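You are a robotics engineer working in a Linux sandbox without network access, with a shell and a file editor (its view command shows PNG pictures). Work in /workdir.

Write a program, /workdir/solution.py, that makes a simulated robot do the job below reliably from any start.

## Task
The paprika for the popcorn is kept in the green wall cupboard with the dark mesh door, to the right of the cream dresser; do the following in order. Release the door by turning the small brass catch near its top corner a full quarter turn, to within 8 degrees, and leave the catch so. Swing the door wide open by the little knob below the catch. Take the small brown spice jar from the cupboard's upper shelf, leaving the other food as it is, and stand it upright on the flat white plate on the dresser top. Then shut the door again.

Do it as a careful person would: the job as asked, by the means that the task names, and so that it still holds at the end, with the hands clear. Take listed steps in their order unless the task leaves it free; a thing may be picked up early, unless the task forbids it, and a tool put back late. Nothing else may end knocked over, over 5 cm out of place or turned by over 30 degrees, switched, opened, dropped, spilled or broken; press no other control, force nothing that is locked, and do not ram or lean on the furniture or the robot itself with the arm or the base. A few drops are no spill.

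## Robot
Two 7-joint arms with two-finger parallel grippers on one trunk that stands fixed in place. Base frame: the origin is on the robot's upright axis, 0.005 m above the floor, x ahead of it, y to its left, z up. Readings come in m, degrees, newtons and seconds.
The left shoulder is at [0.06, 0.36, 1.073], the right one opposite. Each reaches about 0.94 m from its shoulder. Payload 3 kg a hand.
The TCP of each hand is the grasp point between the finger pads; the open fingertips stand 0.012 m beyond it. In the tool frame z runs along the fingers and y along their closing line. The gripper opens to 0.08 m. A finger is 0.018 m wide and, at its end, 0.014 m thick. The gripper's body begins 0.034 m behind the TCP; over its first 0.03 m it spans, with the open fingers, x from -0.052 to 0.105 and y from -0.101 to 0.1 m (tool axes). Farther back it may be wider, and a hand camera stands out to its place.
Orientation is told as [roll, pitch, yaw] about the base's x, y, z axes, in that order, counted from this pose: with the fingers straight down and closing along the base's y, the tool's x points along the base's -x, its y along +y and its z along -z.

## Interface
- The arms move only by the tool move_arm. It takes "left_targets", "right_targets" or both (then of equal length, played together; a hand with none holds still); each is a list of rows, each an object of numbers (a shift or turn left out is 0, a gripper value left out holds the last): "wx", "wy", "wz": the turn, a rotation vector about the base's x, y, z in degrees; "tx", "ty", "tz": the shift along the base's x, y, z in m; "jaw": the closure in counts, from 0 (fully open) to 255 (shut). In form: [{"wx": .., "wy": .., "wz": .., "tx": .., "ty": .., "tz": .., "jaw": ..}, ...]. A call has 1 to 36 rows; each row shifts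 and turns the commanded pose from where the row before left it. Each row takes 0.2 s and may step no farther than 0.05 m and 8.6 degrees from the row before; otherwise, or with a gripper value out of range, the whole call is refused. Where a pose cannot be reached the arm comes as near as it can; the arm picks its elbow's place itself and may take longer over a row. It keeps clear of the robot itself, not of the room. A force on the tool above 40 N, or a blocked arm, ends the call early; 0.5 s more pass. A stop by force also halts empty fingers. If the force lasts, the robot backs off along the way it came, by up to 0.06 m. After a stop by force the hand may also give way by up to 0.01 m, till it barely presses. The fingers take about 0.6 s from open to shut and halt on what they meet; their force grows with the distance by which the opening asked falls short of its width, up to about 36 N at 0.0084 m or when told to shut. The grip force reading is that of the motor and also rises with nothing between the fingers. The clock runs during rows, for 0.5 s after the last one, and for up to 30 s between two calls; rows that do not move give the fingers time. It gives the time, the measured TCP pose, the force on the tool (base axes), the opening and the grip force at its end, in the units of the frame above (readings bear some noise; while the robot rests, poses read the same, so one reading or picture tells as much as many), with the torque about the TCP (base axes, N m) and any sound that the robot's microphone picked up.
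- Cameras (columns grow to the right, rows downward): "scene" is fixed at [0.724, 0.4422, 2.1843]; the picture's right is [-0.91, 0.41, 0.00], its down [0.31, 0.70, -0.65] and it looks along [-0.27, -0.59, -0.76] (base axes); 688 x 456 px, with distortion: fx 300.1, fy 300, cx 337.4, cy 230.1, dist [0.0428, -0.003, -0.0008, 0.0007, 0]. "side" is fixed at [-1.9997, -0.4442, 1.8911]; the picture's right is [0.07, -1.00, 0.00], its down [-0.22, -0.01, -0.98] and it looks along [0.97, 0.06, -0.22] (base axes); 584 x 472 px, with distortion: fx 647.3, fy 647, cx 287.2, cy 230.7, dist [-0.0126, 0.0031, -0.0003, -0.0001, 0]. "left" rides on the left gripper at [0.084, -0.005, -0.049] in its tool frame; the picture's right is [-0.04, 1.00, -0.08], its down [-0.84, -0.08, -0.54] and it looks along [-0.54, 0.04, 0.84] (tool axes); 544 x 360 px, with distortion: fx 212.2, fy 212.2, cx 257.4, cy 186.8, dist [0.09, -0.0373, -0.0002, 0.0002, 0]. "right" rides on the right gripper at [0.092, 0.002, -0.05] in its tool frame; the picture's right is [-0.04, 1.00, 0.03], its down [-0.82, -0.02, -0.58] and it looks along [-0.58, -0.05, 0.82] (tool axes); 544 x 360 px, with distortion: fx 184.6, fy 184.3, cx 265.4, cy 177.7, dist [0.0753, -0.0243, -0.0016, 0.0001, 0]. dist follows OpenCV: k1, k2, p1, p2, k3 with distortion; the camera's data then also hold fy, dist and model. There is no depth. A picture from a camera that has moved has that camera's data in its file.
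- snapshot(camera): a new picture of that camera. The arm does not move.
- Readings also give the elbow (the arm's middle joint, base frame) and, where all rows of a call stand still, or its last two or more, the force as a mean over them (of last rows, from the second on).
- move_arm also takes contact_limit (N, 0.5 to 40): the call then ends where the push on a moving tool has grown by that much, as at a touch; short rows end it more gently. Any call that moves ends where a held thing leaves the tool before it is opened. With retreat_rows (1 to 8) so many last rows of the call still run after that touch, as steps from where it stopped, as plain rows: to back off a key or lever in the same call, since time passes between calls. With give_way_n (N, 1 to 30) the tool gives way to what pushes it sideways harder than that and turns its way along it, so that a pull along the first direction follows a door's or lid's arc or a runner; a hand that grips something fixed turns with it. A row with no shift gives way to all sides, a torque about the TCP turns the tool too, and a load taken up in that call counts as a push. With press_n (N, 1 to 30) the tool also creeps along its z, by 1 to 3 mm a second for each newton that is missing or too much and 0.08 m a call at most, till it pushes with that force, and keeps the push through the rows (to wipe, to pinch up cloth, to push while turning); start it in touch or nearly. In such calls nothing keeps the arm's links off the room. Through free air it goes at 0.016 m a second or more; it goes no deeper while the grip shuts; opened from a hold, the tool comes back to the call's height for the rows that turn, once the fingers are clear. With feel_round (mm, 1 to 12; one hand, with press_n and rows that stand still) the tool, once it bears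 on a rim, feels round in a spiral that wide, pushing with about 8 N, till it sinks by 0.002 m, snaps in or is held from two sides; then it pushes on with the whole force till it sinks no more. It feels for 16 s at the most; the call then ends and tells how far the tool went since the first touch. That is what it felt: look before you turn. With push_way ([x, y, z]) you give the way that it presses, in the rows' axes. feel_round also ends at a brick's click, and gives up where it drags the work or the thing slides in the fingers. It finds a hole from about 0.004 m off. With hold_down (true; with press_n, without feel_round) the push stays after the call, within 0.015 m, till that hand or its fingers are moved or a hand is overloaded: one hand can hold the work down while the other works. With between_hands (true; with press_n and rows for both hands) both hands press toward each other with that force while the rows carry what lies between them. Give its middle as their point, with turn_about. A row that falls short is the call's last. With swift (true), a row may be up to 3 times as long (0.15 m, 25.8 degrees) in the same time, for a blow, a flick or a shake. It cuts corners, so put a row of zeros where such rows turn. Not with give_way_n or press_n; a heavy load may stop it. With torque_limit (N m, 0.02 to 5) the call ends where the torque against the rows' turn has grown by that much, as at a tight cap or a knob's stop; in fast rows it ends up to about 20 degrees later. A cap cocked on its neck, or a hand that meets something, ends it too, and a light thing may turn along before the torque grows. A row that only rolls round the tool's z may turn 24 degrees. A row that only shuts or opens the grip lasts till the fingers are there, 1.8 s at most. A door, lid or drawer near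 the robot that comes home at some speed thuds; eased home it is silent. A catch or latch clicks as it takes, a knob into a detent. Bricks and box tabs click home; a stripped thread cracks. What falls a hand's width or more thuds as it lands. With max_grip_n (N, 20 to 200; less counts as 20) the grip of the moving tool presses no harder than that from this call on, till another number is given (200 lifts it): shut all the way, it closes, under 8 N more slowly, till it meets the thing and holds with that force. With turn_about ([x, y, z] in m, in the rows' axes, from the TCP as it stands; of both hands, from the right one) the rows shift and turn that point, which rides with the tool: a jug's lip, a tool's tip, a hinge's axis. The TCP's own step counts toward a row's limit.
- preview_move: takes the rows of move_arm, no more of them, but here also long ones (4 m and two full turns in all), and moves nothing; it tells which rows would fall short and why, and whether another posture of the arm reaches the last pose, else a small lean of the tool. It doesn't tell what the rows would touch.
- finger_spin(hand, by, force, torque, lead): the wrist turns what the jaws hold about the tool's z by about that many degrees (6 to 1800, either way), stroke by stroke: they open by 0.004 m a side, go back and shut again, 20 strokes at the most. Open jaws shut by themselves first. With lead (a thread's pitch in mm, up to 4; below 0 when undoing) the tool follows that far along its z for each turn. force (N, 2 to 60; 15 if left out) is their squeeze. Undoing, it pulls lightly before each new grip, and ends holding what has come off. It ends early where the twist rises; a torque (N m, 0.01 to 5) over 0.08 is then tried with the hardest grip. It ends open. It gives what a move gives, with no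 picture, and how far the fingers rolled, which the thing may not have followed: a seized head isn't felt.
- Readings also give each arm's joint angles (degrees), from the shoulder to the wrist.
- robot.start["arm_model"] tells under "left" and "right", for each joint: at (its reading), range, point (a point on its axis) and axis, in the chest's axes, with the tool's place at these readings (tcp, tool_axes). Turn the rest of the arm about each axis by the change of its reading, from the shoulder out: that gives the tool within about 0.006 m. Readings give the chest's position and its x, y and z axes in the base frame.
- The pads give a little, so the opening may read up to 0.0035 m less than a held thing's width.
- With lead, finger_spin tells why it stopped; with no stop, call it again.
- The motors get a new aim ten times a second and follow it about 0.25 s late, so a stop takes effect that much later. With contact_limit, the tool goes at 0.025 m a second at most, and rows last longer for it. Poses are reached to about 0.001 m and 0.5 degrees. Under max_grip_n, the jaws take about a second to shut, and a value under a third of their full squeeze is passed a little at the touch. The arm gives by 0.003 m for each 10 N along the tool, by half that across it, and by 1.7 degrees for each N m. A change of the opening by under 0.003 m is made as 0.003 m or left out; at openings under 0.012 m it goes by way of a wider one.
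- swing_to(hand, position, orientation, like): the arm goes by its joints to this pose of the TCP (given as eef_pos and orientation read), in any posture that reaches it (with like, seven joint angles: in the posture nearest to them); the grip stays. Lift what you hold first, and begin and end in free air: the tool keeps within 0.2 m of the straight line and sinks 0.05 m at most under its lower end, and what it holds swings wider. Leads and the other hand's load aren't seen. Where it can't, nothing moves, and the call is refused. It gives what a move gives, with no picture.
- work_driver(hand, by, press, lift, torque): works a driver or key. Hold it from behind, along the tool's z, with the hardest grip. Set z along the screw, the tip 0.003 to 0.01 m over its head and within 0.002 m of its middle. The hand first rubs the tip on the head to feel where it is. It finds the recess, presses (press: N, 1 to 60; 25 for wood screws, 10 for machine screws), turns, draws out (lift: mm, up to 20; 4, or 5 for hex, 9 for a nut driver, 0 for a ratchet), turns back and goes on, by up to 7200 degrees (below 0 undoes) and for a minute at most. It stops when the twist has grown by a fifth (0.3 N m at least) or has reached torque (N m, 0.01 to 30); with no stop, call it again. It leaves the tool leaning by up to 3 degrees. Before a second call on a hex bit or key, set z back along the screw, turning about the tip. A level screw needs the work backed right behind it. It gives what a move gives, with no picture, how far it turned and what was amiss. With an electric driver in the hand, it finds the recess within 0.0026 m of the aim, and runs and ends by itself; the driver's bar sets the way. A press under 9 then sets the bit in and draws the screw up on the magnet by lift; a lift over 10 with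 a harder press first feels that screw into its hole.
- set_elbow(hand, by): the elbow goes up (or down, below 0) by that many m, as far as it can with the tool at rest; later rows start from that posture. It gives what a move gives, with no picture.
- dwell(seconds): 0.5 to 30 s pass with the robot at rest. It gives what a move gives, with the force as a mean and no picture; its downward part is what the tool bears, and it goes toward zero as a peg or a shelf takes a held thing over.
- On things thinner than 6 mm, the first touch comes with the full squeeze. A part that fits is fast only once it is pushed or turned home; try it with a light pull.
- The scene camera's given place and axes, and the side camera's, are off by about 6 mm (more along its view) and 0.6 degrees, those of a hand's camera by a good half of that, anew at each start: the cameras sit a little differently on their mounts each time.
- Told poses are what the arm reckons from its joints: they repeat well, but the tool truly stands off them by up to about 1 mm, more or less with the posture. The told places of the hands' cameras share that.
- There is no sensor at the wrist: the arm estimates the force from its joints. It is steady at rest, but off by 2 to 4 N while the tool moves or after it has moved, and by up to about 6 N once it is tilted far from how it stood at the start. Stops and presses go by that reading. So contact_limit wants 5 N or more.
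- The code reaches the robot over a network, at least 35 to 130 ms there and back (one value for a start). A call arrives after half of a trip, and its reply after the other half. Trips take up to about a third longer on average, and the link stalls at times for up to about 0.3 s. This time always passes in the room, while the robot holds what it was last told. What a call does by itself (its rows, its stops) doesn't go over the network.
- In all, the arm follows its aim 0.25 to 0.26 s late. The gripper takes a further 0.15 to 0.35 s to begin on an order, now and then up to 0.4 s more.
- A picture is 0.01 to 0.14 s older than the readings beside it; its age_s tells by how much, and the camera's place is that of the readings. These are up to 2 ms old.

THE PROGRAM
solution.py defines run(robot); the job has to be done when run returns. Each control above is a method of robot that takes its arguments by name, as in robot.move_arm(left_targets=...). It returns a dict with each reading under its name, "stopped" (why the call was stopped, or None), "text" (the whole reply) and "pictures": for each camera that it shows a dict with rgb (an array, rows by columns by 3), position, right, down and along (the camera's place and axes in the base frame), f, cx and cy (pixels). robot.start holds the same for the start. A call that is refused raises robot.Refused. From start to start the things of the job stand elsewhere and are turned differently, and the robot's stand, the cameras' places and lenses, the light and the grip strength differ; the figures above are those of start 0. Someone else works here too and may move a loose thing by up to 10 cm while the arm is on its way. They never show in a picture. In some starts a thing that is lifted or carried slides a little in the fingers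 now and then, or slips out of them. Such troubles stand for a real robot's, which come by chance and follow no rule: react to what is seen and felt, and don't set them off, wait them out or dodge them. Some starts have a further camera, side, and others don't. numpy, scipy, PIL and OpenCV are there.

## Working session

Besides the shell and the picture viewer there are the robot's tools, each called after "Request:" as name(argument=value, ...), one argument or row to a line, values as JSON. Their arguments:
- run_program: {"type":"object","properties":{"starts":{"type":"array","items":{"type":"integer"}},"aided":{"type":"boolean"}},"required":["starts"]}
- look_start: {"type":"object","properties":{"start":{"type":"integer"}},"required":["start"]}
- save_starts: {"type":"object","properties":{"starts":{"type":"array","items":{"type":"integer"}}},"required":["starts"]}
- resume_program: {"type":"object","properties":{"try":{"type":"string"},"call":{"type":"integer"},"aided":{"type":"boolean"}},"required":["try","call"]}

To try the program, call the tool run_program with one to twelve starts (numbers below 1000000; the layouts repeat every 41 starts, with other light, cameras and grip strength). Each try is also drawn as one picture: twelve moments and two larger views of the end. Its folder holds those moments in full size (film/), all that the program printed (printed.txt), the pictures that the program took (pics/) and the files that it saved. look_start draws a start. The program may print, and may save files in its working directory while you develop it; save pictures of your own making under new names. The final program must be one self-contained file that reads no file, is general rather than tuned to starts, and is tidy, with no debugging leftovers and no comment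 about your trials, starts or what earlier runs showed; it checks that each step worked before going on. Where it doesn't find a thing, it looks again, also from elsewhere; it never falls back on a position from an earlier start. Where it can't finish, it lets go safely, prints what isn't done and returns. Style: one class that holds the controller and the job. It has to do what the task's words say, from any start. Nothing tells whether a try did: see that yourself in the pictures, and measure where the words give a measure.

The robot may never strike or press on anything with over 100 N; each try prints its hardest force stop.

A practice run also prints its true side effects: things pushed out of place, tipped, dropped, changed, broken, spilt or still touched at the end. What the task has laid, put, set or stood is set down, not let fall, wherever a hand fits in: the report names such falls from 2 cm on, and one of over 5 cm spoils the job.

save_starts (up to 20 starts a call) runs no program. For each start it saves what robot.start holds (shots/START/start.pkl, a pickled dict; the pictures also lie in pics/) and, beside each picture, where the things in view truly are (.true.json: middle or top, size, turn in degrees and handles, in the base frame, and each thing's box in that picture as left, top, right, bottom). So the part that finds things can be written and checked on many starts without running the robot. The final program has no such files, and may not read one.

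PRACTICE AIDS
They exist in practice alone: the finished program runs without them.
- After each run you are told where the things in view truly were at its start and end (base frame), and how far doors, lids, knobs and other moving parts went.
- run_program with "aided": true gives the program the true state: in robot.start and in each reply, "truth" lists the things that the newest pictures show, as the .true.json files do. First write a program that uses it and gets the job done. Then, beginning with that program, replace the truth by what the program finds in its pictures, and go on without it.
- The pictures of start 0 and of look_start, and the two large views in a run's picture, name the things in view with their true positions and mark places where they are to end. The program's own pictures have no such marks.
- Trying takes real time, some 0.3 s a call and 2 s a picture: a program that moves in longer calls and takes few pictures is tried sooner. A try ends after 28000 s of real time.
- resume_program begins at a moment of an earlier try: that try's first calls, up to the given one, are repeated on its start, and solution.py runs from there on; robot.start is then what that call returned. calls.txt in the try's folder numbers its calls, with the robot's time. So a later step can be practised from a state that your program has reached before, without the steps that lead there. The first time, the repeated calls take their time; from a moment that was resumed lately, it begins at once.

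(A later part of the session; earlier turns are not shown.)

```bash
cd /workdir && cat src/c_ctrl.py src/d_route.py
```

```text
class PaprikaJob:
    """The controller of the right arm, its perception and the steps of the job."""

    def __init__(self, robot):
        self.robot = robot
        self.rng = np.random.default_rng(0)
        self.low, self.high = np.radians(robot.start["arm_model"]["right"]["range"]).T
        self.reading = robot.start
        self.aim = self.pose()
        chains = [chain_of_balls(*capsule) for _, *capsule in BULK]
        self.balls = np.vstack(chains)
        self.ball_frame = np.repeat([capsule[0] for capsule in BULK], [len(c) for c in chains])
        near, far = np.meshgrid(self.ball_frame, self.ball_frame, indexing="ij")
        may_meet = (near <= 1) & (far >= 5) | (near <= 4) & (far == 7)
        self.ball_pairs = np.where(may_meet, self.balls[:, 3] + self.balls[:, 3:], -np.inf)
        self.hinge = self.axes = None      # the cupboard frame, once found
        self.door_views = []               # the views of the shut door that it is fitted to
        self.door = 0.0                    # the door's opening angle
        self.food = None                   # for each cell of the shelf, how far the other food is
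        self.jar = None                    # (x, y, radius, height) while the jar stands on the shelf
        self.jar_size = None               # (radius, height) of the jar, once gripped
        self.grasp = None                  # the posture in which the hand took the jar
        self.held = None                   # (foot, axis) of the held jar, tool frame
        self.load = np.zeros((0, 4))       # balls round the held jar, tool frame
        picture, (position, rotation) = robot.start["pictures"]["right"], self.pose()
        self.camera = ((picture["position"] - position) @ rotation,
                       rotation.T @ np.column_stack([picture["right"], picture["down"], picture["along"]]))
        self.mount = np.zeros(6)           # the camera's shift and turn from where it is told to be

    # ---------------------------------------------------------------- readings and moves

    def pose(self, hand="right"):
        rotation = Rotation.from_euler("xyz", self.reading[hand + "_orientation"], degrees=True)
        return np.array(self.reading[hand + "_eef_pos"]), rotation.as_matrix() @ FINGERS_DOWN

    def joints(self):
        return np.radians(self.reading["right_joint angles"])

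    def gap(self):
        return self.reading["right_finger_gap"]

    def force(self):
        return np.array(self.reading["right_wrist_force"])

    def play(self, poses, step=0.03, degrees=6.0, **options):
        """Move the tool straight from pose to pose. Tells whether it got to the last one."""
        rows = []
        for position, rotation in poses:
            shift, twist = position - self.aim[0], np.degrees(turn_between(self.aim[1], rotation))
            count = int(max(np.linalg.norm(shift) / step, np.linalg.norm(twist) / degrees)) + 1
            values = (np.r_[shift, twist] / count).tolist()
            rows += [dict(zip(("tx", "ty", "tz", "wx", "wy", "wz"), values))] * count
            self.aim = position, rotation
        for first in range(0, len(rows), 36):
            self.reading = self.robot.move_arm(right_targets=rows[first:first + 36], **options)
            if self.reading["stopped"]:
                break
        position, rotation = self.pose()
        arrived = (not self.reading["stopped"] and np.linalg.norm(position - self.aim[0]) < 0.012
                   and np.linalg.norm(turn_between(rotation, self.aim[1])) < 0.1)
        if not arrived:
            self.aim = position, rotation
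        return arrived

    def shift(self, by, step=0.02, **options):
        return self.play([(self.aim[0] + by, self.aim[1])], step, **options)

    def set_gap(self, gap, squeeze=200):
        jaw = int(round(255 * (1 - np.clip(gap / 0.08, 0, 1))))
        self.reading = self.robot.move_arm(right_targets=[{"jaw": jaw}, {"tx": 0}, {"tx": 0}], max_grip_n=squeeze)

    def set_elbow_like(self, q):
        """Bring the elbow to the height that it has in this posture, with the tool at rest."""
        by = arm_frames(q)[0][0, 3, 2] - self.reading["right_elbow"][2]
        if abs(by) > 0.0015:
            self.reading = self.robot.set_elbow(hand="right", by=float(by + ELBOW_SLACK * np.sign(by)))
            self.aim = self.pose()
            return not self.reading["stopped"]
        return True

    # ---------------------------------------------------------------- the arm's model

    def to_base(self, points):
        return self.hinge + np.asarray(points) @ self.axes.T

    def to_cupboard(self, points):
        return (points - self.hinge) @ self.axes

    def solve(self, q, position, rotation, rounds):
        """Least-motion inverse kinematics, as the arm itself follows rows. Gives (q, reached)."""
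        q = np.atleast_2d(q)
        for left in range(rounds, -1, -1):
            origins, axes = arm_frames(q)
            error = np.c_[position - origins[:, 7], turn_between(axes[:, 7], rotation)]
            if left:
                slope = jacobian(origins, axes)
                across = slope.transpose(0, 2, 1)
                change = (across @ np.linalg.solve(slope @ across + 1e-4 * np.eye(6), error[..., None]))[..., 0]
                change /= np.maximum(1, np.abs(change).max(1, keepdims=True) / 0.4)
                q = np.clip(q + change, self.low, self.high)
        return q, np.linalg.norm(error, axis=1) < 1e-3

    def postures(self, positions, rotations, seeds):
        """Many postures for each of some tool poses. Gives them and each one's pose number."""
        positions = np.broadcast_to(positions, (len(rotations), 3))
        which = np.repeat(np.arange(len(positions)), seeds)
        q = self.rng.uniform(self.low, self.high, (len(which), 7))
        q[::seeds] = self.joints()
        q, reached = self.solve(q, positions[which], rotations[which], 25)
        return q[reached], which[reached]

    def bulk(self, q, working=False):
        """Centres (postures, balls, 3) and radii of the balls that fill the arm, its fingers and their load."""
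        origins, axes = arm_frames(q)
        finger = FINGER + [0, self.gap() / 2, 0, 0]
        carried = np.zeros((0, 4)) if working else np.vstack([finger, finger * [1, -1, 1, 1], self.load])
        balls = np.vstack([self.balls, carried])
        frame = np.r_[self.ball_frame, np.full(len(carried), 7)]
        return origins[:, frame] + np.einsum("nsij,sj->nsi", axes[:, frame], balls[:, :3]), balls[:, 3]

    def from_case(self, points, radii):
        """How far the arm's balls are from the cupboard and its contents.

        In there the hand is placed more exactly than the links, so its distances count double.
        """
        nearest = box_distance(points, CASE_BOXES) - radii
        if self.food is not None:
            inside = np.clip(points[..., :2], SHELF_GRID[0, -1], SHELF_GRID[-1, 0])
            aside = ndimage.map_coordinates(self.food, np.abs(inside).transpose(2, 0, 1) / SHELF_CELL, order=1)
            aside += np.linalg.norm(points[..., :2] - inside, axis=-1)
            above = points[..., 2] - SHELF_TOP - FOOD_RADIUS
            nearest = np.minimum(nearest, np.hypot(aside, above) - FOOD_RADIUS - radii)
            nearest[:, np.sum(self.ball_frame < 7):] *= 2
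        if self.jar is not None:
            nearest = np.minimum(nearest, 4 * (cylinder_distance(points, self.jar) - radii))
        return nearest

    def distances(self, q, door=None, working=False):
        """How far each part of the arm is from all that it must not touch, for each posture.

        While working, the fingers and the fittings that they take are left out.
        """
        q = np.atleast_2d(q)
        points, radii = self.bulk(q, working)
        nearest = box_distance(points, ROBOT_BOXES) - radii
        if self.hinge is None:
            nearest = np.minimum(nearest, box_distance(points, UNSEEN_BOXES) - radii)
        else:
            local = self.to_cupboard(points)
            on_door = local @ turn("z", self.door if door is None else door)
            parts = [(local, ROOM_BOXES), (on_door, DOOR_BOX)]
            if not working:
                parts += [(local, CATCH_BOX), (on_door, KNOB_BOX)]
            nearest = np.min([nearest, self.from_case(local, radii), *[box_distance(*part) - radii for part in parts]], 0)
        upper, lower = np.flatnonzero(self.ball_frame <= 4)[::2], np.flatnonzero(self.ball_frame >= 5)
        a, b = points[:, upper], points[:, lower]
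        apart = np.sqrt(np.abs((a * a).sum(2)[:, :, None] + (b * b).sum(2)[:, None] - 2 * a @ b.transpose(0, 2, 1)))
        itself = (apart - self.ball_pairs[np.ix_(upper, lower)]).min((1, 2))
        limits = 0.4 * np.minimum(q - self.low, self.high - q)
        stretch = 0.4 * (q[:, 3] - np.radians(35))
        upright = np.ones(len(q)) if self.held is None else 0.3 * (tool_poses(q)[1][:, 2] @ self.held[1] - 0.7)
        return np.c_[nearest, itself, limits, stretch, upright]

    def clearance(self, q, **state):
        q = np.atleast_2d(q)
        return np.concatenate([self.distances(q[k:k + 200], **state).min(1) for k in range(0, len(q), 200)] + [[]])

    def trace(self, q, poses, states, floor=0.0):
        """Follow tool poses from many postures at once.

        Gives the least clearance so far at each pose, (poses, postures), and the last postures.
        """
        q, worst, history = q.copy(), np.full(len(q), np.inf), []
        for (position, rotation), state in zip(poses, states):
            live = np.flatnonzero(worst > floor)
            if len(live):
                moved, reached = self.solve(q[live], np.broadcast_to(position, (len(q), 3))[live],
                                            np.broadcast_to(rotation, (len(q), 3, 3))[live], 4)
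                reached &= np.abs(moved - q[live]).max(1) < 0.35
                worst[live] = np.minimum(worst[live], np.where(reached, self.clearance(moved, **state), -1))
                q[live] = moved
            history.append(worst.copy())
        return np.array(history), q

    def rehearse(self, move, low, high, rounds, enough=0.04):
        """Breed the free choices of a move, and its postures, for the most room all along it.

        move(choices) gives the tool poses and the state at each. Gives the best choices, their
        postures at the first and the last pose, and the least clearance up to each pose.
        """
        choices = self.rng.uniform(low, high, (800, len(low)))
        q, which = self.postures(*move(choices)[0][0], 4)
        choices, kept = choices[which], None
        if not len(q):
            return choices, q, q, np.zeros((0, 1))
        for generation in range(rounds):
            room, last = self.trace(q, *move(choices), -0.02)
            pool = choices, q, last, room.T
            if kept:
                pool = [np.concatenate(pair) for pair in zip(kept, pool)]
            score = np.clip(pool[3], -0.02, enough + 0.01)
            best = np.argsort(-score[:, -1] - 0.3 * score.mean(1))[:40]
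            kept = [part[best] for part in pool]
            if not len(best) or kept[3][:, -1].min() > enough:
                break
            first, second, third = self.rng.integers(len(best), size=(3, 300))
            spread = self.rng.uniform(0.1, 1, (300, 1)) * 0.93 ** generation
            jitter = self.rng.normal(0, 0.1, (300, len(low))) * np.subtract(high, low)
            choices = np.clip(kept[0][first] + spread * (jitter + kept[0][second] - kept[0][third]), low, high)
            q, reached = self.solve(self.rng.normal(kept[1][first], 0.3 * spread), *move(choices)[0][0], 10)
            choices, q = np.vstack([kept[0][0], choices[reached]]), np.vstack([kept[1][0], q[reached]])
        return kept

    # ---------------------------------------------------------------- ways through free air
    # A way is an array of rows: seven joint angles, then 1 where the step to them is made
    # by set_elbow and 0 where it is made by the least joint motion, as move_arm makes it.

    def steer(self, starts, ends, needed, steps=70):
        """Head from each start for its end until something is too near. Gives ways and arrivals."""
        q, count = starts.copy(), len(starts)
        ways, length = np.zeros((count, steps, 8)), np.zeros(count, int)
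        arrived, by_elbow, live = np.zeros(count, bool), np.zeros(count, bool), np.arange(count)
        for step in range(steps):
            idle, lift, mobility = self_motion(q[live])
            rest = ends[live] - q[live]
            along = (idle * rest).sum(1)
            across = np.linalg.norm(rest - along[:, None] * idle, axis=1)
            arrived[live] = (across < 0.01) & (np.abs(along) < 0.05)
            elbow = (by_elbow[live] | (across < 0.04)) & (np.abs(lift) > 0.05)
            elbow &= np.abs(along) > np.where(by_elbow[live], 0.01, 0.05)
            change = np.zeros_like(rest)
            for halfway in (False, True):
                if halfway:
                    idle = self_motion(q[live] + change / 2)[0]
                part = (idle * rest).sum(1, keepdims=True) * idle
                change = np.where(elbow[:, None], part, rest - part)
                change /= np.maximum(1, np.maximum(sweep(change) / 0.03, np.abs(change).max(1) / 0.1))[:, None]
            moved = q[live] + change
            going = ~arrived[live] & (elbow | (across > 0.01)) & ((mobility > 0.025) | (step < 2))
            going[going] = self.clearance(moved[going]) > needed(moved[going])
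            by_elbow[live] = elbow
            live = live[going]
            if not len(live):
                break
            q[live], length[live] = moved[going], step + 1
            ways[live, step] = np.c_[q[live], by_elbow[live]]
        return [way[:n] for way, n in zip(ways, length)], arrived

    @staticmethod
    def effort(way):
        """The cost of a way up to each of its rows."""
        steps = np.diff(way, axis=0)
        return np.r_[0, np.cumsum(sweep(steps[:, :7]) + 0.05 * np.abs(steps[:, 7]))]

    def scatter(self, seeds):
        """Free postures round some seeds, half of them with the upper arm about upright."""
        q = np.clip(self.rng.normal(np.tile(seeds, (5, 1)), [1.5, .7, 1.5, .7, .5, .5, .5]), self.low, self.high)
        q[::2, 1] *= self.rng.uniform(-0.3, 0.2, len(q[::2]))
        return np.vstack([q[self.clearance(q) > 0.015], seeds])[:len(seeds)]

    def find_way(self, goals):
        """A way from here to one of the goals, by two random trees. Gives (way, goal number) or None.

        The margin that the way keeps shrinks for as long as none is found.
        """
        start = self.joints()
        ends = np.vstack([start, goals])
        at_ends = self.clearance(ends) - 0.004

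        def needed(q):
            past_door = np.minimum(1, 0.4 + 1.2 * np.abs(q[:, 1])) if self.door > 45 else 1
            return np.minimum(margin * past_door, (at_ends + 0.12 * sweep(q[:, None] - ends)).min(1))

        def extend(tree, targets, steps):
            tips = np.array([way[-1, :7] for way in tree])
            nearest = np.linalg.norm(targets[:, None] - tips, axis=2).argmin(1)
            ways, arrived = self.steer(tips[nearest], targets, needed, steps)
            whole = [np.vstack([tree[k], way]) for k, way in zip(nearest, ways)]
            for way, added in zip(whole, ways):
                tree.extend(way[:len(way) - cut] for cut in range(1, len(added), 6))
            return whole, arrived

        trees = [np.r_[start, 0][None]], [np.r_[goal, 0][None] for goal in goals]
        side, branches = 1, list(trees[1])
        for margin in np.geomspace(0.05, 0.018, 300):
            met, arrived = extend(trees[1 - side], np.array([way[-1, :7] for way in branches]), 70)
            if arrived.any():
                break
            side = 1 - side
            seeds = np.array([trees[side][k][-1, :7] for k in self.rng.integers(len(trees[side]), size=32)])
            branches, _ = extend(trees[side], self.scatter(seeds), 30)
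        else:
            return None
        joined = []
        for k in np.flatnonzero(arrived):
            out, back = (met[k], branches[k]) if side else (branches[k], met[k])
            joined.append((np.vstack([out, np.c_[back[-2::-1, :7], back[:0:-1, 7]]]), back[0, :7]))
        way, goal = min(joined, key=lambda pair: self.effort(pair[0])[-1])
        return self.shorten(way, needed), int(sweep(goals - goal).argmin())

    def shorten(self, way, needed):
        for _ in range(10):
            effort = self.effort(way)
            first, last = np.sort(self.rng.integers(len(way), size=(2, 40)), axis=0)
            worth = effort[last] - effort[first] > sweep(way[last, :7] - way[first, :7]) + 0.15
            if not worth.any():
                break
            first, last = first[worth], last[worth]
            cuts, arrived = self.steer(way[first, :7], way[last, :7], needed)
            options = [np.vstack([way[:first[k] + 1], cuts[k], way[last[k] + 1:]]) for k in np.flatnonzero(arrived)]
            best = min(options, key=lambda option: self.effort(option)[-1], default=way)
            if self.effort(best)[-1] < effort[-1] - 0.08:
                way = best
        return way

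    def follow(self, way):
        """Move along a way. Gives up, with the arm at rest, where the real posture would come too near."""
        breaks = np.union1d(np.flatnonzero(np.diff(way[1:, 7])) + 1, np.arange(24, len(way) - 4, 24))
        for piece in np.split(way[1:], breaks.astype(int)):
            if not len(piece):
                continue
            if piece[0, 7]:
                if not self.set_elbow_like(piece[-1, :7]):
                    return False
                continue
            poses = list(zip(*tool_poses(piece[:, :7])))
            planned = min(self.clearance(np.vstack([self.joints(), piece[:, :7]])).min(), 0.04)
            expected = self.trace(self.joints()[None], poses, [{}] * len(poses), -1)[0][-1, 0]
            self.aim = self.pose()
            if expected < min(0.6 * planned, planned - 0.004) or not self.play(poses, 0.045, 8.0):
                return False
        return True

    def travel(self, goals):
        """Take the arm through free air to one of these postures. Gives that one's number."""
        for _ in range(8):
            found = len(goals) and self.find_way(goals)
            if found and self.follow(found[0]):
                origins, _ = arm_frames([goals[found[1]], self.joints()])
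                if np.abs(origins[0] - origins[1]).max() < 0.015 and sweep(goals[found[1]] - self.joints()) < 0.07:
                    return found[1]
        raise RuntimeError("the arm found no free way")

    def best_postures(self, q, clearance, enough, count=40):
        """Numbers of the postures with the most room, those that need the least travel first."""
        room = np.minimum(clearance, enough)
        good = np.flatnonzero((room > 0.004) & (room > 0.8 * room.max(initial=0)))
        return good[np.argsort(sweep(q[good] - self.joints()))[:count]]

    def go_to(self, position, rotation):
        """Take the tool through free air to a pose. Tells whether any posture reaches it."""
        q, _ = self.postures(position[None], rotation[None], 300)
        room = self.clearance(q)
        best = self.best_postures(q, room, 0.05)
        if not len(best):
            return False
        self.aim = start, heading = self.pose()
        twist = turn_between(heading, rotation)
        parts = np.linspace(0, 1, int(np.linalg.norm(position - start) / 0.02 + np.linalg.norm(twist) / 0.1) + 2)
        line = [(start + t * (position - start), Rotation.from_rotvec(t * twist).as_matrix() @ heading) for t in parts]
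        straight = self.trace(self.joints()[None], line, [{}] * len(line))[0][:, 0]
        if straight[-1] < max(0.85 * min(0.045, straight[0], room[best].min()), 0.004):
            self.travel(q[best])
        return self.play([(position, rotation)])
```

```bash
cd /workdir && cat src/f_jar.py
```

```text
    # ---------------------------------------------------------------- taking the jar

    def plan_grasp(self, askew, offset, like):
        """The postures with most room that hold the jar, at most so far askew (a sine) and off the middle."""
        radius, height = self.jar[2:]

        def terms(q):
            position, rotation = tool_poses(q)
            position, rotation = self.to_cupboard(position), self.axes.T @ rotation
            ahead = unit(rotation[:, :2, 2])
            to_jar = self.jar[:2] - position[:, :2]
            short, aside = (to_jar * ahead).sum(1), (to_jar * rotation[:, :2, 1]).sum(1)
            steep, roll = -rotation[:, 2, 2], rotation[:, 2, 1]
            level = position[:, 2] - 0.003 * steep - SHELF_TOP
            distances = np.c_[self.distances(q), np.full(len(q), 0.024)]
            cost = crowding(distances) + 0.02 * (steep - 0.4) ** 2 + 0.01 * roll ** 2 + 0.3 * short + 4 * (level - 0.55 * height) ** 2
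            return np.c_[cost, short, 0.005 - short, offset - aside, offset + aside, 0.05 * (askew - roll),
                         0.05 * (askew + roll), level - 0.4 * height, 0.66 * height - level]

        yaw, pitch = self.rng.uniform([-70, -10], [50, 45], (600, 2)).T
        rotations = self.axes @ turn("z", yaw) @ turn("x", pitch) @ axes_of([0, -1, 0], [0, 0, 1])
        middle = self.to_base(np.r_[self.jar[:2], SHELF_TOP + 0.7 * height])
        q = self.postures(middle - 0.01 * rotations[:, :, 2], rotations, 4)[0] if like is None else like[None]
        q = q[np.argsort(-self.clearance(q))]
        grasps = []
        while len(q) and len(grasps) < 10:
            change, cost = least(lambda changes: terms(q[0] + changes), 7, 1.0)
            grasps.append((cost, q[0] + change))
            q = q[np.abs(q - q[0]).max(1) > 0.6]
        grasps.sort(key=lambda grasp: grasp[0] + 0.001 * sweep(grasp[1] - self.joints()))
        return [q for cost, q in grasps if np.isfinite(cost)]

    def way_out(self, q):
        """Postures that draw the hand out of the cupboard, each step into the most room, by rows alone."""
        def from_jar(q):
            points, radii = self.bulk(q)
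            return cylinder_distance(self.to_cupboard(points), self.jar) - radii

        def terms(changes):
            q = way[-1] + changes @ free
            position, rotation = tool_poses(q)
            step = (position - before[0]) @ self.axes
            tilt = ((rotation[:, 2] - upright) ** 2).sum(1)
            distances = np.c_[self.distances(q), np.full(len(q), 0.05)]
            cost = crowding(distances) + 0.25 * (changes ** 2).sum(1) + 4 * (step ** 2).sum(1) + 0.03 * tilt
            rules = [] if self.jar is None else [from_jar(q) - beside]
            return np.column_stack([cost - 0.15 * step[:, 1], step[:, 1] - 0.006, *rules])

        way, upright = [q], tool_poses(q)[1][0, 2]
        beside = None if self.jar is None else np.minimum(from_jar(q), 0.015) - 0.001
        while len(way) < 60:
            before = tool_poses(way[-1])
            if self.to_cupboard(before[0])[0, 1] > 0.05:
                break
            free = np.linalg.svd(jacobian(*arm_frames(way[-1]))[0])[2][:6]
            change, _ = least(terms, 6, 0.08)
            way.append(self.solve(way[-1], *tool_poses(way[-1] + change @ free), 5)[0][0])
        return np.array(way)

    def plan_way_in(self, like=None):
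        """Postures from before the cupboard to the grasp. The hand is set askew only where it must be."""
        best, most = None, 0.0
        for askew, offset, enough in ((0.02, 2e-4, 0.012), (0.1, 0.005, 0.009), (0.3, 0.005, 0.007), (0.5, 0.008, 0)):
            for q in self.plan_grasp(askew, offset, like)[:3]:
                if self.clearance(q)[0] > most + 0.001:
                    way = self.way_out(q)[::-1]
                    if self.clearance(way).min() > most + 0.001:
                        best, most = way, self.clearance(way).min()
                if most > enough:
                    return best
        raise RuntimeError("the arm can't reach the jar without touching the cupboard")

    def thread(self, way, offset=0.0):
        """Creep along a narrow way of postures, setting the elbow right where it strays."""
        for first in range(0, len(way) - 1, 4):
            if abs(self_motion(self.joints())[1][0]) > 0.05 and not self.set_elbow_like(way[first]):
                return False
            positions, rotations = tool_poses(way[first:first + 5])
            if not self.play(zip(positions + offset, rotations), 0.008, 3.0, contact_limit=10):
                return False
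        return True

    def hold(self, foot, axis):
        """Note how the jar sits in the hand, by its foot and axis in the tool frame."""
        radius, height = self.jar_size
        ring = turn("z", np.arange(0, 360, 45))[:, :, 0] * (radius - 0.006)
        rims = np.vstack([ring + [0, 0, 0.007], ring + [0, 0, height - 0.007]])
        core = np.linspace([0, 0, radius, radius], [0, 0, height - radius, radius], 3)
        self.load = np.vstack([np.c_[rims, np.full(len(rims), 0.007)], core])
        self.load[:, :3] = foot + self.load[:, :3] @ axes_of(axis, [0, 1, 0]).T
        self.held = foot, axis

    def let_go(self):
        self.set_gap(0.08)
        self.held, self.load = None, np.zeros((0, 4))

    def holding(self):
        return self.gap() > 1.4 * self.jar_size[0]

    def back_out(self):
        for _ in range(3):
            if self.held is not None and not self.holding():
                self.let_go()
            if self.thread(self.way_out(self.joints())):
                return
        raise RuntimeError("the hand is held up in the cupboard")

    def reach_jar(self):
        """Bring the open fingers round the jar, looking on the way. Tells whether it stayed where it was."""
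        way = self.plan_way_in()
        self.travel(way[:1])
        offset = self.jar_shift()
        if offset is None:
            return False
        if np.linalg.norm(offset) > 0.002:
            way, offset = self.plan_way_in(way[-1]), 0.0
            self.travel(way[:1])
        self.grasp, (positions, _) = way[-1], tool_poses(way)
        near = np.flatnonzero(np.linalg.norm(positions - positions[-1], axis=1) > 0.04)[-1]
        change = self.jar_shift() if self.thread(way[:near + 1], offset) else None
        return change is not None and np.linalg.norm(change) < 0.005 and self.thread(way[near:], offset + change)

    def take_jar(self):
        """One go at the jar. Tells whether the hand is out of the cupboard with it."""
        self.let_go()
        self.survey_shelf()
        if self.reach_jar():
            self.set_gap(0)
            self.jar_size = self.jar[2:]
            if self.holding():
                position, rotation = self.pose()
                foot = (self.to_base(np.r_[self.jar[:2], SHELF_TOP]) - position) @ rotation
                self.hold(foot, rotation[2])
                self.jar = None
                self.lift_jar()
            else:
                self.let_go()
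        self.back_out()
        return self.held is not None

    def lift_jar(self):
        """Raise the jar clear of the shelf, by less where the arm has little room."""
        poses = [(self.aim[0] + up * UP, self.aim[1]) for up in (0, 0.005, 0.01, 0.015)]
        room = self.trace(self.joints()[None], poses, [{"working": True}] * len(poses), -1)[0][:, 0]
        self.play([poses[max(1, np.sum(room > min(0.8 * room[0], 0.012)) - 1)]], contact_limit=12)

    def put_back(self):
        """Stand the jar on the shelf again, by the way that it came."""
        position, rotation = tool_poses(self.grasp)
        way = self.way_out(self.solve(self.grasp, position + 0.012 * UP, rotation, 5)[0][0])[::-1]
        self.travel(way[:1])
        if self.thread(way):
            self.lower_jar(self.hinge[2] + SHELF_TOP)
            self.let_go()
        self.back_out()

    # ---------------------------------------------------------------- standing it on the plate

    def over(self, spot, heading, height):
        """The tool's pose that holds the jar upright with its foot so high over a spot."""
        rotation = self.axes @ turn("z", heading) @ axes_of(self.held[1], UP).T
        return spot + height * UP - rotation @ self.held[0], rotation

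    def carry_to(self, spot):
        """Carry the jar, about upright, to over a spot. Gives the hand's heading there."""
        def move(choices):
            poses = [self.over(spot, choices[..., 0], height) for height in (0.09, 0.05, 0.02)]
            return poses, [{"working": True}] * len(poses)

        choices, q, _, room = self.rehearse(move, [-20], [70], 3)
        best = self.best_postures(q, room[:, -1], 0.04)
        return choices[best[self.travel(q[best])], 0]

    def see_held_jar(self):
        """Note how far the jar has slid in the fingers, and how it leans if it has swung far."""
        foot, axis, match = self.fit_held_jar(self.look())
        if match > 0.4 and axis @ self.held[1] < np.cos(np.radians(12)):
            self.hold(foot, axis)
        elif match > 0.4:
            self.hold(self.held[0] + (foot - self.held[0]) @ axis * axis, self.held[1])

    def lower_jar(self, level):
        """Lower the jar slowly until it is borne, about at this level. Tells whether it is."""
        for limit in (5, 6, 8):
            position, rotation = self.pose()
            touched = not self.shift((level - 0.015 - (position + rotation @ self.held[0])[2]) * UP, 0.001,
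                                     contact_limit=limit)
            position, rotation = self.pose()
            if touched and (position + rotation @ self.held[0])[2] < level + 0.01:
                break
        return touched

    def stand_jar(self):
        """Stand the jar on the plate, following the plate if that is moved. Tells whether it stands there."""
        def still_there():
            seen = self.find_plate()
            return self.holding() and seen is not None and np.linalg.norm(seen - plate) < 0.025

        for _ in range(5):
            plate = self.find_plate()
            if not self.holding():
                return False
            if plate is None:
                self.carry_to(self.to_base(np.mean(PLATE_RANGE, 0)[:3] + 0.1 * UP))
                continue
            heading = self.carry_to(plate)
            if not still_there():
                continue
            self.see_held_jar()
            self.play([self.over(plate, heading, 0.05)], 0.015)
            self.play([self.over(plate, heading, 0.03)], 0.01, contact_limit=8)
            if still_there() and self.lower_jar(plate[2]) and still_there():
                self.let_go()
                self.shift(-0.07 * self.aim[1][:, 2] + 0.03 * UP, 0.01)
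                return self.jar_stands_on(plate)
            self.play([self.over(plate, heading, 0.09)], 0.015)
        raise RuntimeError("the plate wasn't found at rest")

    def jar_stands_on(self, plate):
        """Whether the jar is seen upright on the plate, from here or from farther off."""
        x, y, level = self.to_cupboard(plate)
        for _ in range(3):
            if self.spot_jar([self.look()], [x - 0.05, y - 0.05], [x + 0.05, y + 0.05], level) is not None:
                return True
            self.go_to(self.aim[0] - 0.04 * self.aim[1][:, 2], self.aim[1])
        raise RuntimeError("the jar was set down but isn't seen upright on the plate")

    def move_jar(self):
        for _ in range(6):
            if self.take_jar() and self.stand_jar():
                return
        raise RuntimeError("the jar couldn't be taken")

    # ---------------------------------------------------------------- the job

    def shut_door(self):
        if self.held is not None and self.holding():
            self.put_back()
        if self.held is not None and self.holding():
            raise RuntimeError("the hand still holds the jar")
        self.let_go()
        self.food = self.jar = None
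        self.swing_door(0, 0.8)

    def withdraw(self):
        """See that the catch stands as it was left, and take the hand well clear."""
        for view in self.look_from(*self.to_base(CATCH_VIEW)):
            angle, match = self.catch_angle(view)
            if match > 0.6 and angle < CATCH_DONE:
                self.release_door(angle)
        self.go_to(self.aim[0] + self.axes @ [-0.08, 0.1, 0], self.aim[1])

    def attempt(self, name, step):
        try:
            step()
        except (RuntimeError, self.robot.Refused) as trouble:
            print(f"Not done: {name} ({trouble}).")
            return False
        return True

    def run(self):
        opening = [("find the cupboard", self.find_cupboard), ("turn the catch", self.release_door),
                   ("open the door", lambda: self.swing_door(DOOR_WIDE, 5))]
        if all(self.attempt(*step) for step in opening):
            self.attempt("stand the jar on the plate", self.move_jar)
        else:
            print("Not done: the steps after that one.")
        if self.hinge is not None and self.attempt("shut the door", self.shut_door):
            self.attempt("end with the catch turned and the hand clear", self.withdraw)
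```

```bash
cd /workdir && cat src/e_door.py
```

```text
    # ---------------------------------------------------------------- the catch

    def release_door(self, angle=0.0):
        """Turn the catch, thought to stand at this angle, until it is seen at the quarter turn."""
        for _ in range(4):
            angle = self.turn_catch(angle)
            if angle >= CATCH_DONE:
                return
        raise RuntimeError("the catch didn't come to the quarter turn")

    def see_catch(self):
        angle, match = self.catch_angle(self.refit_cupboard(self.look()))
        if match < 0.6:
            pose = self.pose()
            for view in self.look_from(*self.to_base(CATCH_VIEW)):
                angle, match = self.catch_angle(self.refit_cupboard(view))
            if match < 0.6 or not self.go_to(*pose):
                raise RuntimeError("the catch wasn't found")
        return min(max(angle, 0), 90)

    def turn_catch(self, angle):
        """Pinch the catch's fin and roll it from this angle to its stop. Gives the angle seen at the end.

        Where the catch is far, the hand leans towards the shoulder.
        """
        nearer = unit((self.to_cupboard(SHOULDER) - CATCH) * [1, 0, 1])
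        along_fin = turn("y", np.linspace(angle, 92, 10)) @ [-1, 0, 0]

        def move(choices):
            arc = self.to_base(CATCH + [0, 0.006 + 0.012 * np.sin(np.radians(lean)), 0] + 0.014 * along_fin)
            pointing = unit([0, -1, 0] - np.tan(np.radians(lean)) * nearer)
            rolls = [self.axes @ axes_of(pointing, np.copysign(1, choices) * way) for way in along_fin]
            back = -0.05 * self.axes @ pointing
            poses = [(arc[0] + back, rolls[0]), *zip(arc, rolls), (arc[-1] + back, rolls[-1])]
            return poses, [{"working": True}] * len(poses)

        self.set_gap(0.03)
        for lean in range(0, 31, 3):
            choices, q, _, room = self.rehearse(move, [-1], [1], 3, 0.025)
            if room[:, -1].max(initial=0) > 0.02:
                break
        best = self.best_postures(q, room[:, -1], 0.04)
        choice = choices[best[self.travel(q[best])]]
        seen = self.see_catch()
        if abs(seen - angle) > 10 or seen >= CATCH_DONE:
            return seen
        (poses, _), led_home = move(choice), False
        if self.approach(poses[:2]):
            self.set_gap(0)
            led_home = 0.003 < self.gap() < 0.02 and self.play(poses[2:-1], degrees=4) and 0.003 < self.gap() < 0.015
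            self.set_gap(0.03)
        self.shift(poses[0][0] - poses[1][0])
        seen = self.see_catch()
        return 90 if led_home and seen > 75 else seen

    def approach(self, poses):
        """Creep up to a grip. A touch just short of it does no harm, and the hand eases off it."""
        if self.play(poses, 0.01, contact_limit=12):
            return True
        return np.linalg.norm(self.aim[0] - poses[-1][0]) < 0.006 and self.shift(-0.002 * self.aim[1][:, 2])

    # ---------------------------------------------------------------- the door

    def knob_pose(self, angle, grip, back=0.0):
        """The tool's pose on the knob with the door at this angle, or so far back from it.

        A grip is the roll about the knob's axis, the hand's lean, and the lean of the way back.
        """
        rolled = self.axes @ turn("z", angle) @ turn("y", grip[..., 0])
        rotation = rolled @ turn("z", -grip[..., 1]) @ axes_of([0, -1, 0], [-1, 0, 0])
        away = (rolled @ turn("z", -grip[..., 2]))[..., 1] if angle > 45 else -rotation[..., 2]
        return self.to_base(turn("z", angle) @ KNOB) + back * away, rotation

    def plan_stroke(self, target):
        """Postures just before the knob, their grips, and how far to the target one stroke takes the door."""
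        def move(grips):
            return ([self.knob_pose(angle, grips, back) for angle, back in steps],
                    [{"door": angle, "working": back < KNOB_BACK} for angle, back in steps])

        for share, needed in ((1, 0.025), (0.96, 0.02), (0.9, 0.02), (0.6, 0.015), (0.3, 0.0)):
            end = self.door + share * (target - self.door)
            narrow, wide = sorted((self.door, end))
            steps = [(a, 0) for a in np.linspace(wide, narrow, int((wide - narrow) / 4) + 2)]
            steps = [(wide, KNOB_BACK), (wide, KNOB_BACK / 2), *steps, (narrow, KNOB_BACK / 2), (narrow, KNOB_BACK)]
            grips, first, last, room = self.rehearse(move, [-190, 0, -50], [10, 45, 80], 10, 0.033)
            if room[:, -1].max(initial=0) > needed:
                break
        q = last if target > self.door else first
        best = self.best_postures(q, room[:, -1], 0.04)
        return q[best], grips[best], end

    def stroke_door(self, target):
        """Take the knob and swing the door as far towards the target as one grip allows."""
        self.set_gap(0.055)
        q, grips, end = self.plan_stroke(target)
        grip = grips[self.travel(q)]
        view = self.look()
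        if not self.see_door(view):
            return
        if self.door == 0:
            self.refit_cupboard(view)
        if self.approach([self.knob_pose(self.door, grip, back) for back in (KNOB_BACK, 0)]):
            self.set_gap(0)
            if 0.018 < self.gap() < 0.03:
                self.swing_knob(grip, end)
            self.set_gap(0.055)
        self.shift(self.knob_pose(self.door, grip, KNOB_BACK)[0] - self.knob_pose(self.door, grip)[0])
        self.see_door(self.look())

    def swing_knob(self, grip, end):
        """Lead the gripped knob along its arc. A door that is to shut is eased home and pressed there."""
        last = max(end, 4)
        angles = np.linspace(self.door, last, int(abs(last - self.door) / 2) + 2)[1:]
        legs = [(leg, {}) for leg in np.array_split(angles, len(angles) // 9 + 1)]
        if end < 1:
            legs.append(([2, 0, -0.7], {"step": 0.003, "contact_limit": 15}))
        for leg, options in legs:
            moved = self.play([self.knob_pose(angle, grip) for angle in leg], **options)
            if self.gap() < 0.015:
                return
            x, y, _ = self.to_cupboard(self.pose()[0])
            self.door = max(np.degrees(np.arctan2(y, x) - np.arctan2(KNOB[1], KNOB[0])), 0)
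            if not moved:
                return

    def swing_door(self, target, tolerance):
        for _ in range(6):
            if abs(self.door - target) < tolerance:
                return
            self.stroke_door(target)
        if abs(self.door - target) >= tolerance:
            raise RuntimeError(f"the door stays at {self.door:.0f} degrees")
```

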